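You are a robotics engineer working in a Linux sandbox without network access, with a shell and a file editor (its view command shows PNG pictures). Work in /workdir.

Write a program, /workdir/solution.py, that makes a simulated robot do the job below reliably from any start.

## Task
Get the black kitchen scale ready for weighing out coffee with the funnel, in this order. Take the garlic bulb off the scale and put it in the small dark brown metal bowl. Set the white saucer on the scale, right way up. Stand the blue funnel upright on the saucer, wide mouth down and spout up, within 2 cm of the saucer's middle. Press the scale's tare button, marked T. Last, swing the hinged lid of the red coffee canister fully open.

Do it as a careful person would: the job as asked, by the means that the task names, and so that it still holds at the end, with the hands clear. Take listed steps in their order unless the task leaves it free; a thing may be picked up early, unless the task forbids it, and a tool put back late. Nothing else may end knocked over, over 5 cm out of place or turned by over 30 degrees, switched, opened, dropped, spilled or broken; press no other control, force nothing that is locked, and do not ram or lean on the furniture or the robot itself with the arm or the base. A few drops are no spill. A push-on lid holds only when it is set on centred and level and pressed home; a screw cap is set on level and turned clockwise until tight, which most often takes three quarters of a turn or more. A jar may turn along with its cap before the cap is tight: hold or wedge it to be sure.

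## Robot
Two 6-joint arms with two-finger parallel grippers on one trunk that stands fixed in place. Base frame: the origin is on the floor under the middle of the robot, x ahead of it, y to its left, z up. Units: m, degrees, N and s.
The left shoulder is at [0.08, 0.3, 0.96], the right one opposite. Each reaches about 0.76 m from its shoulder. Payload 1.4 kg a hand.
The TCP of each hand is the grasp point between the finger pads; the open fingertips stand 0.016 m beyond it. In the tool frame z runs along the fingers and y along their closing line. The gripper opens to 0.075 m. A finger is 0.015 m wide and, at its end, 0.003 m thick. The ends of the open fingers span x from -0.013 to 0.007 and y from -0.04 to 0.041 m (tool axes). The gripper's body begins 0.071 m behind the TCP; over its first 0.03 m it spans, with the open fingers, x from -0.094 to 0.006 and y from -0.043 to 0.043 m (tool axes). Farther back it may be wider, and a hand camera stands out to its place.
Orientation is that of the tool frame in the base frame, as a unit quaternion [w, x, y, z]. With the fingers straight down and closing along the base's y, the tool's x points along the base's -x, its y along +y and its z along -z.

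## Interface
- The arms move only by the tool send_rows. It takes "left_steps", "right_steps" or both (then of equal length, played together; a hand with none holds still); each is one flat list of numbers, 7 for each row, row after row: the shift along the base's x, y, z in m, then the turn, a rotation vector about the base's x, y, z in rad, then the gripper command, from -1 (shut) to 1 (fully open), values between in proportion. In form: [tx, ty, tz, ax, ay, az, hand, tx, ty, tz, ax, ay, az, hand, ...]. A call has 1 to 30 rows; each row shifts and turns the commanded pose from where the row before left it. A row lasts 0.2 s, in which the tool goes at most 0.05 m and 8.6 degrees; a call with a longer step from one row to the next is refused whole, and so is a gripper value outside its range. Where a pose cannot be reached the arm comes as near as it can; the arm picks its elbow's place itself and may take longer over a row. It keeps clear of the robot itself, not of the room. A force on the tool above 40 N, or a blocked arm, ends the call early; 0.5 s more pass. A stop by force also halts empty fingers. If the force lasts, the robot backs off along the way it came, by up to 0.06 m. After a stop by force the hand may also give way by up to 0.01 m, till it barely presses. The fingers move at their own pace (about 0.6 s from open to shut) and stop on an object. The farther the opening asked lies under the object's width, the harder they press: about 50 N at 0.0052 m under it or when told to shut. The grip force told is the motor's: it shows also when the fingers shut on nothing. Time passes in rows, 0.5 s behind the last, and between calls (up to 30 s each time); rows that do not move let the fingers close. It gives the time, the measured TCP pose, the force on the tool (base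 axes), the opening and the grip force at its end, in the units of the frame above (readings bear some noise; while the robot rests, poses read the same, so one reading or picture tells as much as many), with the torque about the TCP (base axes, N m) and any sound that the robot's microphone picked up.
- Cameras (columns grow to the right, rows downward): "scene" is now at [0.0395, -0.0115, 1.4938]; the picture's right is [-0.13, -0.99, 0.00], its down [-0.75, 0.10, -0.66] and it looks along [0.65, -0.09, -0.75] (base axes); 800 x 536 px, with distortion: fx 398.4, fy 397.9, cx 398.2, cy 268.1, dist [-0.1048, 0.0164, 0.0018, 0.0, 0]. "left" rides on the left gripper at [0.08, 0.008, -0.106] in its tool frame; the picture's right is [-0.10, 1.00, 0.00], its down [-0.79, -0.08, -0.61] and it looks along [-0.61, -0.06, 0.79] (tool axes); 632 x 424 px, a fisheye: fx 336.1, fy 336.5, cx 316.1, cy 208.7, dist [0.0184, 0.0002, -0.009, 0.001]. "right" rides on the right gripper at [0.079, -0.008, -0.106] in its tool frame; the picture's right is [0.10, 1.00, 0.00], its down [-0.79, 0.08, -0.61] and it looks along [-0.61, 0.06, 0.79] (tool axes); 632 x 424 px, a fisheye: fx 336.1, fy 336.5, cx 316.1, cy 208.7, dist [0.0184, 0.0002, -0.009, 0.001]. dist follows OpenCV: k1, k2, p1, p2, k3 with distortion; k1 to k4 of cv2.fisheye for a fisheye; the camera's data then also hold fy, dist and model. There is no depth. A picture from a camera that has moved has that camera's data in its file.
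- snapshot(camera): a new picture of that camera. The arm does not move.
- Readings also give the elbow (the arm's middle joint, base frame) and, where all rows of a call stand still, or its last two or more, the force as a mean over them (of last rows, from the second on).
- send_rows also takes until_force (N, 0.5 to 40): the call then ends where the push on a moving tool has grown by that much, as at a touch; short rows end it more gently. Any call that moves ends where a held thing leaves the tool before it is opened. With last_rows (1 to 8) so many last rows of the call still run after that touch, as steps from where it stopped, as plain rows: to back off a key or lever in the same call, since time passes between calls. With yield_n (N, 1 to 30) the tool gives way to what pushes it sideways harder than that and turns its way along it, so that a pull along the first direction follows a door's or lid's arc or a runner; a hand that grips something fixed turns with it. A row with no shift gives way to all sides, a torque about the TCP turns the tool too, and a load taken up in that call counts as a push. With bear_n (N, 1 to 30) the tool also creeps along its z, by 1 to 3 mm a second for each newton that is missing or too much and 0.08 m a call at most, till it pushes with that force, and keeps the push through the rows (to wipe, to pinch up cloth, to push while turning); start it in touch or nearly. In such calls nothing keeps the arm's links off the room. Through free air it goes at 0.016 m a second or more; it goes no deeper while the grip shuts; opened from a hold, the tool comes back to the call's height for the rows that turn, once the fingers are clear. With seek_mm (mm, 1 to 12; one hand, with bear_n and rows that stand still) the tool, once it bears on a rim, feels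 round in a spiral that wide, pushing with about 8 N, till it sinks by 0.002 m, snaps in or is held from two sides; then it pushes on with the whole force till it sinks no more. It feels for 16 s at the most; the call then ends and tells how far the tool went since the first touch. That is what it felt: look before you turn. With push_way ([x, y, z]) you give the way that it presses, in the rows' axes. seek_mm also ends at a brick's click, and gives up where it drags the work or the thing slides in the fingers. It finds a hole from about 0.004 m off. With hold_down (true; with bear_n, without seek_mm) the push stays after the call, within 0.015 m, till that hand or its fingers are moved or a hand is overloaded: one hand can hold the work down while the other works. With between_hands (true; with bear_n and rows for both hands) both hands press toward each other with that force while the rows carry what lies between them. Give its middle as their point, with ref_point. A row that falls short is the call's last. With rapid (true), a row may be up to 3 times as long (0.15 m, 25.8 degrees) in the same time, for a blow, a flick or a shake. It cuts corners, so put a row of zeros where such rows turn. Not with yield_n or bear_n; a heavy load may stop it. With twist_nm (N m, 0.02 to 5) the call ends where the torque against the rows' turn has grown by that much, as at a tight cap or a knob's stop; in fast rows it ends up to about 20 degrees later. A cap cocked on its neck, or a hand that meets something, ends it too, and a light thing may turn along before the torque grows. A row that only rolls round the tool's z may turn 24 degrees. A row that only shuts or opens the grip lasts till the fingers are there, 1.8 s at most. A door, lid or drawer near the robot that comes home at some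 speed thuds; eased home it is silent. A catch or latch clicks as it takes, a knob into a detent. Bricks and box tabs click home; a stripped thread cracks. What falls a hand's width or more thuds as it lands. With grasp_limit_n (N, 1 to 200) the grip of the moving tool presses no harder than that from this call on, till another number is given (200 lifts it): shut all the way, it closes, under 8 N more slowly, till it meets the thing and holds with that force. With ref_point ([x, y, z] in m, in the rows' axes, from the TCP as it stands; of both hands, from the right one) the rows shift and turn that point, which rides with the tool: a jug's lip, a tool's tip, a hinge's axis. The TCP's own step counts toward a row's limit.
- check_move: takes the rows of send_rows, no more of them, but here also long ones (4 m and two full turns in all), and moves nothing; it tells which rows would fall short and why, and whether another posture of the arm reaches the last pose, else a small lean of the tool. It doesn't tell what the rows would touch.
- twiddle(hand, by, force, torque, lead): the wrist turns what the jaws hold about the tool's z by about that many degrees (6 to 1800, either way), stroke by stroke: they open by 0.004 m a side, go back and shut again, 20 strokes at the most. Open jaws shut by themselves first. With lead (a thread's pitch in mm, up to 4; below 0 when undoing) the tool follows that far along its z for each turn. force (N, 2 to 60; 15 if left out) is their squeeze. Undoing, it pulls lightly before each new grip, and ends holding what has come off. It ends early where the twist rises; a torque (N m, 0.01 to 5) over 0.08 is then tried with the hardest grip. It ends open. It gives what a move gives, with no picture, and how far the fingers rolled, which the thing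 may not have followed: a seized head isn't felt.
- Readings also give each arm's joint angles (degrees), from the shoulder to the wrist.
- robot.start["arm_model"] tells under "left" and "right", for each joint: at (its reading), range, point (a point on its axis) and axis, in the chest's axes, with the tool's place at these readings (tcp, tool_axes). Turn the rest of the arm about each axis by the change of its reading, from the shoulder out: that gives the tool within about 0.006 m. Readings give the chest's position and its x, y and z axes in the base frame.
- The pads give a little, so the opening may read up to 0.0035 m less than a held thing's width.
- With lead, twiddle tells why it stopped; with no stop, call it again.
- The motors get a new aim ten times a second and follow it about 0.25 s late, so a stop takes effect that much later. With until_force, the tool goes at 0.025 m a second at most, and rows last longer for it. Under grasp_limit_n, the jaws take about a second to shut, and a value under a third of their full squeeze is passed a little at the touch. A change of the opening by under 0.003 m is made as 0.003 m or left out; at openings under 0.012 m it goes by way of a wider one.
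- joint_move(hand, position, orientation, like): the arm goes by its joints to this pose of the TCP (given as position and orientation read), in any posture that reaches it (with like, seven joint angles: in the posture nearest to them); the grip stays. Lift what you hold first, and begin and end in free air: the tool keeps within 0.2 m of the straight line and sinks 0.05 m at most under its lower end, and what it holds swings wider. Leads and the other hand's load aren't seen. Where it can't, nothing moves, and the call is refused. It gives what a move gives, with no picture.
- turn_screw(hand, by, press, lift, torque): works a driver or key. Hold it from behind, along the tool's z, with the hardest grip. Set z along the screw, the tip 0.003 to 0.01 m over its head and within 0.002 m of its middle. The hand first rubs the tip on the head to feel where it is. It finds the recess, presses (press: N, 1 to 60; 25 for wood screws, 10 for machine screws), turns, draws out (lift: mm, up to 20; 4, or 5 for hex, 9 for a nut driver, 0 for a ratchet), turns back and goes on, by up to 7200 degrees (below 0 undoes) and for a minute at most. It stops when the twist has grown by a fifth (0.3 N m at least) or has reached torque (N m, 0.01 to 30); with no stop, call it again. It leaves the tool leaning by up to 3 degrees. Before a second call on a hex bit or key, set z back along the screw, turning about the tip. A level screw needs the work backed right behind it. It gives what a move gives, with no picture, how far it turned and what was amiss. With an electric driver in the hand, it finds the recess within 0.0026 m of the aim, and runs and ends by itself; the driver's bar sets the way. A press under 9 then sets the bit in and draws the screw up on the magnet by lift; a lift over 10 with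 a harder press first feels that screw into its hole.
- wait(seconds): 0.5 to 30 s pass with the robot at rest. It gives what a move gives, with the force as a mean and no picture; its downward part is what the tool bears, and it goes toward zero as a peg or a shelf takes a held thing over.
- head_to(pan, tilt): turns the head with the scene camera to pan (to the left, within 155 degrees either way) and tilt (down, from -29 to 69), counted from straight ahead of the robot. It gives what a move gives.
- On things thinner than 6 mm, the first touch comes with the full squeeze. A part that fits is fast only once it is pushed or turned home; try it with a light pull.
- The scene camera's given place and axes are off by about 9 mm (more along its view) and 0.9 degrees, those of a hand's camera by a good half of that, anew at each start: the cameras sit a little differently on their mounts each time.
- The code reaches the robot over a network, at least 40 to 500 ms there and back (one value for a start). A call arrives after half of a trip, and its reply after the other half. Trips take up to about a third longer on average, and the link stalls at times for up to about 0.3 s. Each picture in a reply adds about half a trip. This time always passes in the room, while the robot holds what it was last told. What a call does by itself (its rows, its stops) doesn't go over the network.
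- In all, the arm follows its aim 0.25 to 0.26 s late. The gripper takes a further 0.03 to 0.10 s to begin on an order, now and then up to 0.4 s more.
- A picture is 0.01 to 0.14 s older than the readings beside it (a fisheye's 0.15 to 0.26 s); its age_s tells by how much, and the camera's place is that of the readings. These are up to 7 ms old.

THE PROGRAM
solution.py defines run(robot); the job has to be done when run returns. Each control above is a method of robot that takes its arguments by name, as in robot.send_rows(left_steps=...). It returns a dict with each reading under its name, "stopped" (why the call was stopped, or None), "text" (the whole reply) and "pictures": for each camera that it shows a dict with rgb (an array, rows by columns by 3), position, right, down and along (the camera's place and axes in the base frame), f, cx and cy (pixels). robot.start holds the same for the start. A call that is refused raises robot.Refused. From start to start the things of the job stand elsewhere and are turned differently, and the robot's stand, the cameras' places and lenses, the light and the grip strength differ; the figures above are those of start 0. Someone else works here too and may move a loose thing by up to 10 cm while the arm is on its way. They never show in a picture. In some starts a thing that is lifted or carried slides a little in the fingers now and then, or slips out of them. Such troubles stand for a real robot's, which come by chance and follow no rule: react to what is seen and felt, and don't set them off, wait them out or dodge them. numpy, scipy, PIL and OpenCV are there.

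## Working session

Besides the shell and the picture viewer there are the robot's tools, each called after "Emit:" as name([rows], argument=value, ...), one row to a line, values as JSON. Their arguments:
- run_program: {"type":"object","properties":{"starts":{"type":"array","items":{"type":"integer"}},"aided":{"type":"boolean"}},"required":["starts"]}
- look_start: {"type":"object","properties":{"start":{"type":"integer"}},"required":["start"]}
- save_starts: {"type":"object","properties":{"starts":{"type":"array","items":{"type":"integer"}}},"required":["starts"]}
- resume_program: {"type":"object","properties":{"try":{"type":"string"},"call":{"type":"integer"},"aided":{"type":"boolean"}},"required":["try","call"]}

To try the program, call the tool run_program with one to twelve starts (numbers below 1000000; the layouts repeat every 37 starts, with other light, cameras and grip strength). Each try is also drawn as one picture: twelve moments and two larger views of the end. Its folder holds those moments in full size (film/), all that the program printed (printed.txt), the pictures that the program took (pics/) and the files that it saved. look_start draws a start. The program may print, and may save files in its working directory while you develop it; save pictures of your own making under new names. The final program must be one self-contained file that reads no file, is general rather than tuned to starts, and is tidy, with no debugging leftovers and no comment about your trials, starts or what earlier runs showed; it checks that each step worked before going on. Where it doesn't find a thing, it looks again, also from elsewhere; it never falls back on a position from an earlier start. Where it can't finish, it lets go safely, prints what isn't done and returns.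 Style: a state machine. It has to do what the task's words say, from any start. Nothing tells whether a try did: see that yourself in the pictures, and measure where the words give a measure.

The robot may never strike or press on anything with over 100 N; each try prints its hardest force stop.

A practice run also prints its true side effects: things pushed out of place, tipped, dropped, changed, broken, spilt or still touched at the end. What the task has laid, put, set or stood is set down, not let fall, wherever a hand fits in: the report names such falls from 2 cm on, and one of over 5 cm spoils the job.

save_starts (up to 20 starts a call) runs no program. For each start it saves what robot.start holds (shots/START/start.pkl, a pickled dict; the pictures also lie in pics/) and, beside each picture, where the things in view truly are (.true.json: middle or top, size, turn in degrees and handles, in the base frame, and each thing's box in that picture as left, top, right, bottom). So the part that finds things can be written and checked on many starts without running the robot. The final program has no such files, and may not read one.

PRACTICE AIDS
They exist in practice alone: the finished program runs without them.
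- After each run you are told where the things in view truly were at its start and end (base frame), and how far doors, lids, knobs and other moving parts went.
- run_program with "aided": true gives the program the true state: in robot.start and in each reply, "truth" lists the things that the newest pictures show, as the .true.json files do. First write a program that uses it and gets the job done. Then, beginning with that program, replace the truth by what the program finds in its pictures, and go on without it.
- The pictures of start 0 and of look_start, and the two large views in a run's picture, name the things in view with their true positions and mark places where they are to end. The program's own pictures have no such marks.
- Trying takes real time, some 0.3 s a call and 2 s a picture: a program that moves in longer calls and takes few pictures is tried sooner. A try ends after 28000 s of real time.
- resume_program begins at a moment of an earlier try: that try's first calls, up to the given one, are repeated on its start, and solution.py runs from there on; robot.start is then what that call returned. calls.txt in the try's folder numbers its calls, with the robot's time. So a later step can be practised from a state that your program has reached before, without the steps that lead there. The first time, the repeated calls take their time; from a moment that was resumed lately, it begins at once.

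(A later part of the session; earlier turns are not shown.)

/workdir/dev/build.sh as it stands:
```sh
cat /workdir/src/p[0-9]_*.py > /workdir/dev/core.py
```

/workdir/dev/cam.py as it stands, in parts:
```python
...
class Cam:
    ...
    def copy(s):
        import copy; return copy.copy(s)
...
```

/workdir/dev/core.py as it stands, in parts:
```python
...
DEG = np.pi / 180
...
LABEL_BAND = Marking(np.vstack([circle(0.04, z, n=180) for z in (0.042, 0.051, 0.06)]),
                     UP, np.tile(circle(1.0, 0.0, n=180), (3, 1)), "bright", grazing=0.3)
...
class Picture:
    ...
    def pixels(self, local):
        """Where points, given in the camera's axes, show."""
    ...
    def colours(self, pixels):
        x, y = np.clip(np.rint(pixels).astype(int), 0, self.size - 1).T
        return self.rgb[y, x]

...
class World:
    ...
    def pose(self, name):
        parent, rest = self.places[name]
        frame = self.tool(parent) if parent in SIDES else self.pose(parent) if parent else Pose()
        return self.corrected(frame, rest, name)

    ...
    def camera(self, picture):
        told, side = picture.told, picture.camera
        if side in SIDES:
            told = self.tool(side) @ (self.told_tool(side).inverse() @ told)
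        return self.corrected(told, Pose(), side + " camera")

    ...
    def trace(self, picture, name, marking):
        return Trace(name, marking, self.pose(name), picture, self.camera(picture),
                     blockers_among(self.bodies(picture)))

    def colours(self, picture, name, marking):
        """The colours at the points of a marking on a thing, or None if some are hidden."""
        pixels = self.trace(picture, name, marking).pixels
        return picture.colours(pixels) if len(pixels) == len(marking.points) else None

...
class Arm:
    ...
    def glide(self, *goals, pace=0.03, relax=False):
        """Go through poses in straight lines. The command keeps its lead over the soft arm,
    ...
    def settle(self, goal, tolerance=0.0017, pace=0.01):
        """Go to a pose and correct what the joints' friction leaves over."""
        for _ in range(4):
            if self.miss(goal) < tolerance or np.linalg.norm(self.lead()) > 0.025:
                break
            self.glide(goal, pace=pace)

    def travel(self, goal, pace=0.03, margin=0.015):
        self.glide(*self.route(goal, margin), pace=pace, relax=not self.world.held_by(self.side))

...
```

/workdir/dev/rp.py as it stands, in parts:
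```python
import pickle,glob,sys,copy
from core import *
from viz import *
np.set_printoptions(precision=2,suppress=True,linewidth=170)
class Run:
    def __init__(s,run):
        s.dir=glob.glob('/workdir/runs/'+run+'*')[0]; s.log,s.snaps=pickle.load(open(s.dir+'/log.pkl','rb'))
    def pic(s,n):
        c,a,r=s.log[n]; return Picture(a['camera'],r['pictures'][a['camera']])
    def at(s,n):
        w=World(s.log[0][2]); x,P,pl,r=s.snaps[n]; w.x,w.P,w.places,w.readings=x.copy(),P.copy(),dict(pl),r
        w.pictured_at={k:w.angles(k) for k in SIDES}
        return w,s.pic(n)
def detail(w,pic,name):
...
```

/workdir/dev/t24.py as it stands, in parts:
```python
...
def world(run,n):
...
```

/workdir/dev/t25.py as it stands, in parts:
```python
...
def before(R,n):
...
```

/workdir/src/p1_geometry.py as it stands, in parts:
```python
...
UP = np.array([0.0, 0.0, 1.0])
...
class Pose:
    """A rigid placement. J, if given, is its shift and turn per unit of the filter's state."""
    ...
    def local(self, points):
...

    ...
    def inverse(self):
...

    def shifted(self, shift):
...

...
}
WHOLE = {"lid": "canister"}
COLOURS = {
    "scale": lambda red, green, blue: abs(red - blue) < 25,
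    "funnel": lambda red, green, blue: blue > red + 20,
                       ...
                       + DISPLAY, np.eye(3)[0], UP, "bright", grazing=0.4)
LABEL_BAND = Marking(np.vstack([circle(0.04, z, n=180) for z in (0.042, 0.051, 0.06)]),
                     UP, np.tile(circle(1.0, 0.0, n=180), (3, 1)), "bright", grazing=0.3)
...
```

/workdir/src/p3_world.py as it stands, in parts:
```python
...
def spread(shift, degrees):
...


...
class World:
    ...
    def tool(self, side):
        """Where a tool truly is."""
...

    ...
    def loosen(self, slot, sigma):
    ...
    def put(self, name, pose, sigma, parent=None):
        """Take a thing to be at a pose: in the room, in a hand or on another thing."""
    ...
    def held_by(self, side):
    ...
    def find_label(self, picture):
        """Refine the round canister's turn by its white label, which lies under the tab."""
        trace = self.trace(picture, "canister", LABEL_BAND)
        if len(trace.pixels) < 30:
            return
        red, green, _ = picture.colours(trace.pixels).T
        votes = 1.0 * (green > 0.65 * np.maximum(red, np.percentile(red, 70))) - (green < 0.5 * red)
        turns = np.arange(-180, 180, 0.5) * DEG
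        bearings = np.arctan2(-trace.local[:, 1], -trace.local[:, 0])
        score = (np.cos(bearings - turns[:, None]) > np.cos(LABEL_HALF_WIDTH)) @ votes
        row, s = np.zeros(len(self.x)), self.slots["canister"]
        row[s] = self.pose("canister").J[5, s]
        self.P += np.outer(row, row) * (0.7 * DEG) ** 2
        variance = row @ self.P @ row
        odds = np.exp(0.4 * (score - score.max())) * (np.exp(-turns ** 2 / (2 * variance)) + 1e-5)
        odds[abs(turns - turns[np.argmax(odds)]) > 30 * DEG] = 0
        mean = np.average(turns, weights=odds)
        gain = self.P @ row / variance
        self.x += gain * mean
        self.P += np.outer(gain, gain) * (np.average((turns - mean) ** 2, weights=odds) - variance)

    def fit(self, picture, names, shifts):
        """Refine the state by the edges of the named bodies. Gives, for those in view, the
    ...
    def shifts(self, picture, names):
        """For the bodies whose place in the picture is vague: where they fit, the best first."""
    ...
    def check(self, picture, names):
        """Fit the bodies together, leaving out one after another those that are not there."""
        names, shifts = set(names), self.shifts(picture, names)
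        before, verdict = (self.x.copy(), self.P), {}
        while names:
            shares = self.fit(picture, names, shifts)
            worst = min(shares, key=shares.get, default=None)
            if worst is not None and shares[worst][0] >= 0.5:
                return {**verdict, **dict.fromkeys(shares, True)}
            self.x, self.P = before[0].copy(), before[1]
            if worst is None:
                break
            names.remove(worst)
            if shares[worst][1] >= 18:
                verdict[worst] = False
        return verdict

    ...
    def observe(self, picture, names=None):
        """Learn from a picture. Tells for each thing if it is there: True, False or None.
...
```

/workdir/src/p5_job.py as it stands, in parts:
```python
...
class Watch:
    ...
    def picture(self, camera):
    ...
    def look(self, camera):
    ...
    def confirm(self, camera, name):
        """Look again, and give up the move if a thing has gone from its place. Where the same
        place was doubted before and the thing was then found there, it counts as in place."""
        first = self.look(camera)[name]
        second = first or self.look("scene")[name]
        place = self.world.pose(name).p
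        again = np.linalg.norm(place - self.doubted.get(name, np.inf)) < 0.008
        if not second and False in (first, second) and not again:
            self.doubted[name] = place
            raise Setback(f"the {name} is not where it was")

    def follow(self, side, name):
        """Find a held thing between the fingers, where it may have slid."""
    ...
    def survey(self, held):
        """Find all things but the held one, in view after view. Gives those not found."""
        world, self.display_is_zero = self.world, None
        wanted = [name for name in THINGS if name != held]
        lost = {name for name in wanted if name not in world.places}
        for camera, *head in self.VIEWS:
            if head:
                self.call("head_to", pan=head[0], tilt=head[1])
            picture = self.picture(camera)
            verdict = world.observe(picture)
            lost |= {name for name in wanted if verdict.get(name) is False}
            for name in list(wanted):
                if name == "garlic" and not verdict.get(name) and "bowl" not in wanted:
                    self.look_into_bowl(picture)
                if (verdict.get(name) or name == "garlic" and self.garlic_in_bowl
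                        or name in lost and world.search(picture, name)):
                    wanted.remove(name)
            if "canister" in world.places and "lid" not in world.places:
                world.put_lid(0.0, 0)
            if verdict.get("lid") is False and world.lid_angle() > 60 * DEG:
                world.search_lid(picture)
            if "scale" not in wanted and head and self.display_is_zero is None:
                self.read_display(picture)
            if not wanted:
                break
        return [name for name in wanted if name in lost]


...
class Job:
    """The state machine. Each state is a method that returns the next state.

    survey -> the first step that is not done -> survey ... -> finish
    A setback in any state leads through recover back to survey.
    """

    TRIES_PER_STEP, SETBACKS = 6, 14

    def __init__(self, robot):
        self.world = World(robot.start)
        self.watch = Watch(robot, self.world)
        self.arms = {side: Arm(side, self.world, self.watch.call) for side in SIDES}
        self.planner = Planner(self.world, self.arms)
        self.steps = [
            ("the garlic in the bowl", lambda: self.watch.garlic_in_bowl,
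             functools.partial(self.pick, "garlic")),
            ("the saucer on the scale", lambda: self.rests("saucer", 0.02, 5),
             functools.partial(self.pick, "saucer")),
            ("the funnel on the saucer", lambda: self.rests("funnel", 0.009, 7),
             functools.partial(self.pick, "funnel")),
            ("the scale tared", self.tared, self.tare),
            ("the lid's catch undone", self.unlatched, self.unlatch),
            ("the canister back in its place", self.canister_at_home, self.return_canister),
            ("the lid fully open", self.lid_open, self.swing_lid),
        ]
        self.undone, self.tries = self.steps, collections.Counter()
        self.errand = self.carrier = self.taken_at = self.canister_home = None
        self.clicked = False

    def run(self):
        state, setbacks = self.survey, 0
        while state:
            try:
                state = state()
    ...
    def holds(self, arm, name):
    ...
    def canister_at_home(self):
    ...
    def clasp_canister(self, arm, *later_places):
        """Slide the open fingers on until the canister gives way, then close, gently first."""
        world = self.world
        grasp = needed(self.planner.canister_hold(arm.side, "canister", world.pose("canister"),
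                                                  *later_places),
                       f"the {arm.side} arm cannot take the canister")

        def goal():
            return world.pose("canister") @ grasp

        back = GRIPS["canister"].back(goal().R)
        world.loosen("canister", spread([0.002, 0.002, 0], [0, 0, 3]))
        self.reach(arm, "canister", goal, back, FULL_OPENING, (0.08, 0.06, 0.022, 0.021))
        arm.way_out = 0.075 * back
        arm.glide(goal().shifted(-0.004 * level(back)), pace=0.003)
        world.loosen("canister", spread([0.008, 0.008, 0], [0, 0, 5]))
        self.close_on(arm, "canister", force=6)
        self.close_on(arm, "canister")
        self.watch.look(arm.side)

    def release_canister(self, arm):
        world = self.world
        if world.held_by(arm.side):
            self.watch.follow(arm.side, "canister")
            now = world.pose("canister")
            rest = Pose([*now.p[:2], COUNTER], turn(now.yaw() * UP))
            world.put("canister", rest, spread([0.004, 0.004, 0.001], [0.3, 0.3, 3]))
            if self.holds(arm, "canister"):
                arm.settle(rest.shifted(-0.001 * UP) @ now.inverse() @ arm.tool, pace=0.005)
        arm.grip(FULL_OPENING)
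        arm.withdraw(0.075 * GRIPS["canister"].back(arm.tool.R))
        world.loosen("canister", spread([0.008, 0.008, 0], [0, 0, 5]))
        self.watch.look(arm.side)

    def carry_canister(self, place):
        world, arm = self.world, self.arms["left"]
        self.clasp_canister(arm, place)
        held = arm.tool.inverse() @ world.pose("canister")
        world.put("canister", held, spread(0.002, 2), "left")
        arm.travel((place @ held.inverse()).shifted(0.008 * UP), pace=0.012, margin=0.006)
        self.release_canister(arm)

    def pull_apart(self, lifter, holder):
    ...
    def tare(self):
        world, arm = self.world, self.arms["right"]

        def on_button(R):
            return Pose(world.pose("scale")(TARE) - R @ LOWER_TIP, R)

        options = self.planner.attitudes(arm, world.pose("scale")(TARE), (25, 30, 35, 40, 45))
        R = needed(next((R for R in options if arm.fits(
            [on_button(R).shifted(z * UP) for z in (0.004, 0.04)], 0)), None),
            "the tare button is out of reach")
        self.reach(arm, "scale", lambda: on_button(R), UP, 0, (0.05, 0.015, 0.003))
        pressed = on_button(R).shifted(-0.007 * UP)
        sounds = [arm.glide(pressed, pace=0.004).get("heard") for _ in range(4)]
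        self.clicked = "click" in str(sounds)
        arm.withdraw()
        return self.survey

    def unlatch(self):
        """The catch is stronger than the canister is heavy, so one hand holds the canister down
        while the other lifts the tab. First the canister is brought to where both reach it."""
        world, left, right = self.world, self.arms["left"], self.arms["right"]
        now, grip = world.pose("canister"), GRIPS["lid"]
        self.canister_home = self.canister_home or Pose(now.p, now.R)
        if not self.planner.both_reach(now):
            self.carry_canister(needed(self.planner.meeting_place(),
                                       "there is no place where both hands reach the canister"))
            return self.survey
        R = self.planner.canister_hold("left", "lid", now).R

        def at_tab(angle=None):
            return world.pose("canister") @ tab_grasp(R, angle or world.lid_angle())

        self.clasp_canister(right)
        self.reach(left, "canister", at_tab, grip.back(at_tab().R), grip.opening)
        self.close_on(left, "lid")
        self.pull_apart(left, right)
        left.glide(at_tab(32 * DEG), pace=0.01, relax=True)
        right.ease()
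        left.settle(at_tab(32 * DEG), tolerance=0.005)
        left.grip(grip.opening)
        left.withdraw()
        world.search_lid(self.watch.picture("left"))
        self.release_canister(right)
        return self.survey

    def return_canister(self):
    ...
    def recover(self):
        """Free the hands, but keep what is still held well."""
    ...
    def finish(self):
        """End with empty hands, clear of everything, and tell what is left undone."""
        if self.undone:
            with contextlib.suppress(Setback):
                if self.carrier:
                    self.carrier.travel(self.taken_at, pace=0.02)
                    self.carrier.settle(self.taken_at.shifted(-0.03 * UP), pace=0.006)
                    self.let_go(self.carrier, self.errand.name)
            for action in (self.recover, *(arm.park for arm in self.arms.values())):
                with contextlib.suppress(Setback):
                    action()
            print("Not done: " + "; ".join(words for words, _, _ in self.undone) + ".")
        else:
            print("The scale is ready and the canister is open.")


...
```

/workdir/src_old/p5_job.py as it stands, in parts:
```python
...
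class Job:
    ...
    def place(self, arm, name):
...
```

```bash
cd /workdir/dev && cat > t28.py <<'E'
from rp import *
np.set_printoptions(linewidth=250)
for run,n in (('024_start19',299),('023_start0',316),('024_start3',34),('023_start2',222),('024_start19',236),('024_start19',232)):
    R=Run(run); w,pic=R.at(n)
    tr=w.trace(pic,'canister',LABEL_BAND); k=abs(tr.local[:,2]-0.042)<1e-4
    b=np.arctan2(-tr.local[k,1],-tr.local[k,0])/DEG; o=np.argsort(b)[::2]
    print(run,n,len(tr.pixels)); print(np.c_[b,pic.colours(tr.pixels[k])][o].T.round().astype(int))
E
python3 t28.py
```

```text
024_start19 299 186
[[ 52  56  60  64  68  72  76  80  84  88  92  96 100 104 108 112 116 120 124 128 132 136 140 144 148 152 156 160 164 168 172]
 [155 176 184 175 150 133 113  84  77  67  62  58  57  55  55  55  55  56  55  53  53  50  52  53  56  60  60  64  67  68  69]
 [ 93 124 140 128  87  54  35  23  20  18  16  16  16  17  18  18  19  19  19  19  19  18  18  19  20  20  20  23  27  29  34]
 [ 96 126 144 130  91  56  37  25  22  19  18  17  17  18  19  20  20  21  21  20  21  20  20  21  22  22  23  25  29  32  35]]
023_start0 316 183
[[ 54  58  62  66  70  74  78  82  86  90  94  98 102 106 110 114 118 122 126 130 134 138 142 146 150 154 158 162 166 170 174]
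 [222 231 225 193 162 149 130 106  93  83  72  67  66  64  66  71  72  76  77  79  78  78  79  82  80  82  80  86  88  94  99]
 [185 212 194 134  81  55  40  34  30  28  24  24  24  23  24  27  25  28  28  28  28  28  25  28  27  29  25  32  34  43  52]
 [184 210 194 134  82  57  42  34  30  29  25  25  25  25  25  27  28  29  29  29  31  30  30  30  30  32  29  34  35  44  54]]
024_start3 34 58
[[-12  -8  -4   0   4   8  12  16  20  24  28  32  36]
 [190 184 189 185 177 179 174 165 154 164 162 154 146]
 [ 89  75  76  75  66  61  57  50  45  45  44  42  38]
 [ 90  78  77  76  66  63  58  51  46  46  44  42  38]]
023_start2 222 155
[[-40 -36 -32 -28 -24 -20 -16 -12  -8  -4   0   4   8  12  16  20  24  28  32  36  40  44  48  52  56  60  64  68  72  76]
 [180 179 181 185 185 255 225 212 166 208  40  54  47  18 115  40  86  51  51 218 224 154 165 180 177 183 187 191 190 189]
 [ 77  62  57  62  62 241 223 210 165 208  34  53  46  15 113  38  84  47  46 218 224  42  54 181 177 181 187 191 192 192]
 [ 77  65  60  64  65 225 205 193 153 196  35  49  41  15 102  34  77  47  47 203 208  50  70 180 178 181 184 192 193 192]]
024_start19 236 189
[[-42 -38 -34 -30 -26 -22 -18 -14 -10  -6  -2   2   6  10  14  18  22  26  30  34  38  42  46  50  54  58  62  66  70  74  78  82]
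 [157 154 155 154 152 177 195 191 159 134 123 113 110 103 102  91  92  80  77  73  74  74  76  75  78  75  81  81  85  87  93  96]
 [ 76  62  59  58  65 116 148 144  97  54  41  35  29  27  31  26  28  26  26  24  28  29  29  27  31  30  31  32  34  39  46  50]
 [ 78  64  60  61  69 119 151 145  99  59  39  36  31  31  32  28  31  28  28  26  30  31  30  30  32  32  30  32  34  39  47  51]]
024_start19 232 195
[[-44 -40 -36 -32 -28 -24 -20 -16 -12  -8  -4   0   4   8  12  16  20  24  28  32  36  40  44  48  52  56  60  64  68  72  76  80  84]
 [233 169 151 160 150 152 186 212 136 132 138 136 134 137 139 136 127 138 125 127 155 131 130 138 137 138 136 129 127 127 123 123 120]
 [196 107  69  90  59  69 125 163  50  47  51  50  48  49  47  63  46  43  51  43  91  41  43  41  36  38  39  37  44  45  46  47  59]
 [185 102  68  86  58  68 119 154  48  45  48  48  46  46  45  59  42  40  47  42  84  40  42  42  39  41  43  40  46  45  48  49  61]]
```

```bash
cd /workdir/dev && cat > t28.py <<'E'
from rp import *
np.set_printoptions(linewidth=250)
for run,n in (('024_start19',236),('024_start19',240),('024_start19',265),('024_start22',175),('024_start7',232),('024_start19',232)):
    R=Run(run); n=max(k for k in R.snaps if k<=n); w,pic=R.at(n)
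    zs=np.arange(0.030,0.076,0.002); a=37*DEG
    pts=np.c_[np.full(len(zs),-.04*np.cos(a)),np.full(len(zs),-.04*np.sin(a)),zs]
    c=pic.colours(pic.pixels(w.camera(pic).local(w.pose('canister')(pts))))
    print(run,n,pic.camera); print(np.c_[zs*1000,c[:,1]].T.round().astype(int))
E
python3 t28.py
```

```text
024_start19 236 left
[[ 30  32  34  36  38  40  42  44  46  48  50  52  54  56  58  60  62  64  66  68  70  72  74]
 [ 23  25  24  26  25  24  28  96 112 111 118 124 127 134 139 148 156 159 174 173  44  37  30]]
024_start19 240 left
[[ 30  32  34  36  38  40  42  44  46  48  50  52  54  56  58  60  62  64  66  68  70  72  74]
 [ 28  26  28  28  27  28  29 104 106 105 108 103 102  98 101  98  98  95  96  95  26  23  18]]
024_start19 265 left
[[ 30  32  34  36  38  40  42  44  46  48  50  52  54  56  58  60  62  64  66  68  70  72  74]
 [ 40  43  40  41  42  43  39 207 240 239 236 233 234 225 225 223 223 222 222 212  73  38  42]]
024_start22 173 left
[[ 30  32  34  36  38  40  42  44  46  48  50  52  54  56  58  60  62  64  66  68  70  72  74]
 [ 46  41  43  47  43  46 118 198 221 227 225 223 224 223 225 220 222 221 216 191  90  45  39]]
024_start7 231 left
[[30 32 34 36 38 40 42 44 46 48 50 52 54 56 58 60 62 64 66 68 70 72 74]
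 [45 41 39 49 61 60 60 64 63 64 66 65 66 61 64 63 66 80 68 49 39 33 27]]
024_start19 232 scene
[[ 30  32  34  36  38  40  42  44  46  48  50  52  54  56  58  60  62  64  66  68  70  72  74]
 [ 39  41  38  39  39  41  49 163 206 206 205 204 206 204 203 203 201 205 205 201  47  32  38]]
```

```bash
cd /workdir && python3 - <<'E'
p='src/p1_geometry.py'; s=open(p).read()
s=s.replace('for z in (0.042, 0.051, 0.06)]','for z in (0.047, 0.056, 0.065)]')
open(p,'w').write(s)
p='src/p3_world.py'; s=open(p).read()
s=s.replace('''        row, s = np.zeros(len(self.x)), self.slots["canister"]
''','''        if score.max() < 32:
            return
        row, s = np.zeros(len(self.x)), self.slots["canister"]
''')
open(p,'w').write(s)
E
sh dev/build.sh && cd dev && python3 t27.py 024_start19 024_start22 024_start23 024_start29 024_start3 024_start7 024_start8 024_start15 023_start0 023_start2 023_start7
```

```text
024_start19 72 55 s mean -1.5 sd 1.1 sig 2.3; l mean -0.5 sd 0.9 sig 2.3; r mean 1.1 sd 5.6 sig 2.5;
   bad 324r:21±2.8
024_start22 64 46 s mean -0.1 sd 0.4 sig 2.4; l mean -0.6 sd 0.5 sig 2.3; r mean -0.5 sd 0.5 sig 2.5;
   bad 
024_start23 61 43 s mean -0.7 sd 0.4 sig 2.1; l mean -0.1 sd 0.7 sig 2.3; r mean -0.1 sd 0.4 sig 2.4;
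   bad 
024_start29 84 62 s mean 0.4 sd 1.3 sig 2.3; l mean -0.3 sd 1.0 sig 2.2; r mean 0.0 sd 0.3 sig 2.5;
   bad 
024_start3 57 44 s mean -0.0 sd 0.7 sig 2.0; l mean -0.3 sd 0.8 sig 2.4; r mean 0.3 sd 0.3 sig 2.4;
   bad 
024_start7 67 47 s mean 0.3 sd 0.5 sig 2.3; l mean -0.1 sd 0.8 sig 2.5; r mean 0.4 sd 0.4 sig 2.5;
   bad 
024_start8 62 38 s mean -0.1 sd 0.3 sig 2.3; l mean -0.9 sd 0.7 sig 2.3; r mean -0.2 sd 0.6 sig 2.5;
   bad 
024_start15 67 53 s mean -0.5 sd 0.5 sig 2.2; l mean -0.5 sd 0.7 sig 2.4; r mean 0.0 sd 0.6 sig 2.4;
   bad 
023_start0 86 53 s mean -0.5 sd 0.8 sig 2.1; l mean -0.1 sd 0.8 sig 2.3; r mean 0.3 sd 0.4 sig 2.4;
   bad 
023_start2 75 60 s mean -0.2 sd 0.9 sig 2.4; l mean 0.0 sd 0.6 sig 2.2; r mean 0.8 sd 0.4 sig 2.5;
   bad 
023_start7 81 59 s mean 0.2 sd 0.2 sig 2.2; l mean 0.3 sd 1.0 sig 2.5; r mean 0.9 sd 0.4 sig 2.5;
   bad 
```

```bash
cd /workdir && python3 - <<'E'
def sub(p,pairs):
    s=open(p).read()
    for a,b in pairs:
        assert s.count(a)==1,(p,a,s.count(a))
        s=s.replace(a,b)
    open(p,'w').write(s)
sub('src/p3_world.py',[
('score.max() < 32','score.max() < 45'),
('np.exp(0.4 * (score','np.exp(0.6 * (score'),
('''            worst = min(shares, key=shares.get, default=None)
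            if worst is not None and shares[worst][0] >= 0.5:
                return {**verdict, **dict.fromkeys(shares, True)}
            self.x, self.P = before[0].copy(), before[1]
            if worst is None:
                break
''','''            failed = [name for name in shares if shares[name][0] < LEAST_FIT.get(name, 0.5)]
            if shares and not failed:
                return {**verdict, **dict.fromkeys(shares, True)}
            self.x, self.P = before[0].copy(), before[1]
            if not failed:
                break
            worst = min(failed, key=shares.get)
'''),
])
sub('src/p1_geometry.py',[
('WHOLE = {"lid": "canister"}\n','WHOLE = {"lid": "canister"}\nLEAST_FIT = {"garlic": 0.36}\n')])
sub('src/p5_job.py',[
('''        first = self.look(camera)[name]
        second = first''','''        picture = self.picture(camera)
        first = self.world.observe(picture)[name]
        if first is False:
            self.world.loosen(name, spread([0.004, 0.004, 0], 0))
            first = self.world.observe(picture, {name})[name] is True
        second = first'''),
('''        arm.way_out = 0.075 * back
''','''        self.canister_home = self.canister_home or world.pose("canister").shifted(0)
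        arm.way_out = 0.075 * back
'''),
('''        self.canister_home = self.canister_home or Pose(now.p, now.R)
''',''),
('''        if world.held_by(arm.side):
            self.watch.follow(arm.side, "canister")
            now = world.pose("canister")
''','''        if world.held_by(arm.side):
            self.watch.follow(arm.side, "canister")
            now = world.pose("canister")
'''),
('''        held = arm.tool.inverse() @ world.pose("canister")
        world.put("canister", held, spread(0.002, 2), "left")
        arm.travel((place @ held.inverse()).shifted(0.008 * UP), pace=0.012, margin=0.006)
        self.release_canister(arm)
''','''        world.put("canister", arm.tool.inverse() @ world.pose("canister"), spread(0.002, 2), "left")

        def over_place(height):
            return place.shifted(height * UP) @ world.pose("canister").inverse() @ arm.tool

        arm.travel(over_place(0.008), pace=0.012, margin=0.006)
        self.watch.follow(arm.side, "canister")
        if self.holds(arm, "canister"):
            arm.settle(over_place(0.003), tolerance=0.003, pace=0.006)
        self.release_canister(arm)
'''),
('''        sounds = [arm.glide(pressed, pace=0.004).get("heard") for _ in range(4)]
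        self.clicked = "click" in str(sounds)
''','''        self.clicked = False
        for push in range(12):
            self.clicked |= "click" in str(arm.glide(pressed, pace=0.004).get("heard"))
            if self.clicked and push >= 3:
                break
'''),
('TRIES_PER_STEP, SETBACKS = 6, 14','TRIES_PER_STEP, SETBACKS = 8, 20'),
('''            for action in (self.recover, *(arm.park for arm in self.arms.values())):
                with contextlib.suppress(Setback):
                    action()
''','''            with contextlib.suppress(Setback):
                self.recover()
                if self.canister_home and not self.canister_at_home():
                    self.return_canister()
            for action in (self.recover, *(arm.park for arm in self.arms.values())):
                with contextlib.suppress(Setback):
                    action()
'''),
])
E
sh dev/build.sh; cd dev; cat t23.py; cat > t29.py <<'E'
# garlic: share of fit when in place, and when the belief is displaced
from rp import *
rng=np.random.default_rng(0); T=[];F=[]
for run in sys.argv[1:]:
    R=Run(run)
    for n in sorted(R.snaps):
        if R.log[n][0]!='snapshot' or n>110: continue
        w,pic=R.at(n)
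        if 'garlic' not in w.places or w.places['garlic'][0] : continue
        x,P=w.x.copy(),w.P.copy()
        r=w.fit(pic,{'garlic'},w.shifts(pic,{'garlic'})).get('garlic')
        if r: T.append(r[0])
        g=w.places['garlic']
        for k in range(4):
            w.x,w.P=x.copy(),P.copy(); a=rng.uniform(0,6.3); d=rng.uniform(.035,.1)
            w.places['garlic']=(None,g[1].shifted([d*np.cos(a),d*np.sin(a),0])); w.loosen('garlic',spread([.004,.004,0],0))
            r=w.fit(pic,{'garlic'},w.shifts(pic,{'garlic'})).get('garlic')
            if r: F.append(r[0])
print(len(T),np.sort(T)[:25]); print(len(F),np.sort(F)[::-1][:40])
E
python3 t29.py 024_start19 024_start22 024_start23 024_start29 024_start3 024_start7 024_start8 024_start15 023_start0 023_start2 023_start7
```

```text
from rp import *
import copy,collections,sys
rng=np.random.default_rng(0)
cases=[]
for run,top in (('011_start1',160),('012_start2',60),('012_start38',60),('014_start7',60),('018_start19',40),('018_start3_',40),('020_start16',40),('020_start8',40)):
    try: R=Run(run)
    except Exception as e: continue
    for n in sorted(R.snaps):
        if n<=top and R.log[n][0]=='snapshot': cases.append((run,n,R))
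print(len(cases))
for name in sys.argv[1:]:
  good=[];bad=[]; V=collections.Counter()
  for run,n,R in cases:
    w,pic=R.at(n)
    if name not in w.places or w.places[name][0]: continue
    x,P=w.x.copy(),w.P.copy()
    sh=w.fit(pic,{name},{})
    if name not in sh: continue
    good.append((round(sh[name][0],2),sh[name][1],run,n,pic.camera[0]))
    for k in range(3):
        w.x,w.P=x.copy(),P.copy(); a=rng.uniform(0,6.28); d=rng.uniform(.03,.1); s=w.slots[name]
        w.x[s.start:s.start+2]+=d*np.array([np.cos(a),np.sin(a)])
        sh=w.fit(pic,{name},{})
        if name in sh: bad.append((round(sh[name][0],2),sh[name][1],run,n,pic.camera[0]))
  for cam in 's','lr':
    g=np.array([x[0] for x in good if x[4] in cam]); b=np.array([x[0] for x in bad if x[4] in cam])
    print(name,cam,'good',len(g),np.percentile(g,[0,5,15,50]),'bad',len(b),np.percentile(b,[50,85,95,100]))
  print('  worst good',sorted(good)[:4]); print('  best bad',sorted(bad)[-4:])
75 [0.   0.42 0.44 0.45 0.47 0.48 0.52 0.52 0.54 0.55 0.56 0.57 0.57 0.63 0.64 0.64 0.68 0.73 0.73 0.75 0.76 0.78 0.79 0.79 0.81]
316 [0.58 0.53 0.43 0.38 0.37 0.37 0.36 0.36 0.33 0.27 0.26 0.24 0.24 0.23 0.23 0.23 0.21 0.2  0.2  0.19 0.15 0.15 0.12 0.12 0.12 0.11 0.1  0.1  0.1  0.09 0.09 0.09 0.08
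 0.08 0.07 0.06 0.06 0.06 0.06 0.05]
```

```bash
cd /workdir && sed -i 's/LEAST_FIT = {"garlic": 0.36}/LEAST_FIT = {"garlic": 0.4}/' src/p1_geometry.py && sh dev/build.sh && python3 -c "import sys; sys.path.insert(0,'dev'); import devjob"
```

```text
(no output)
```

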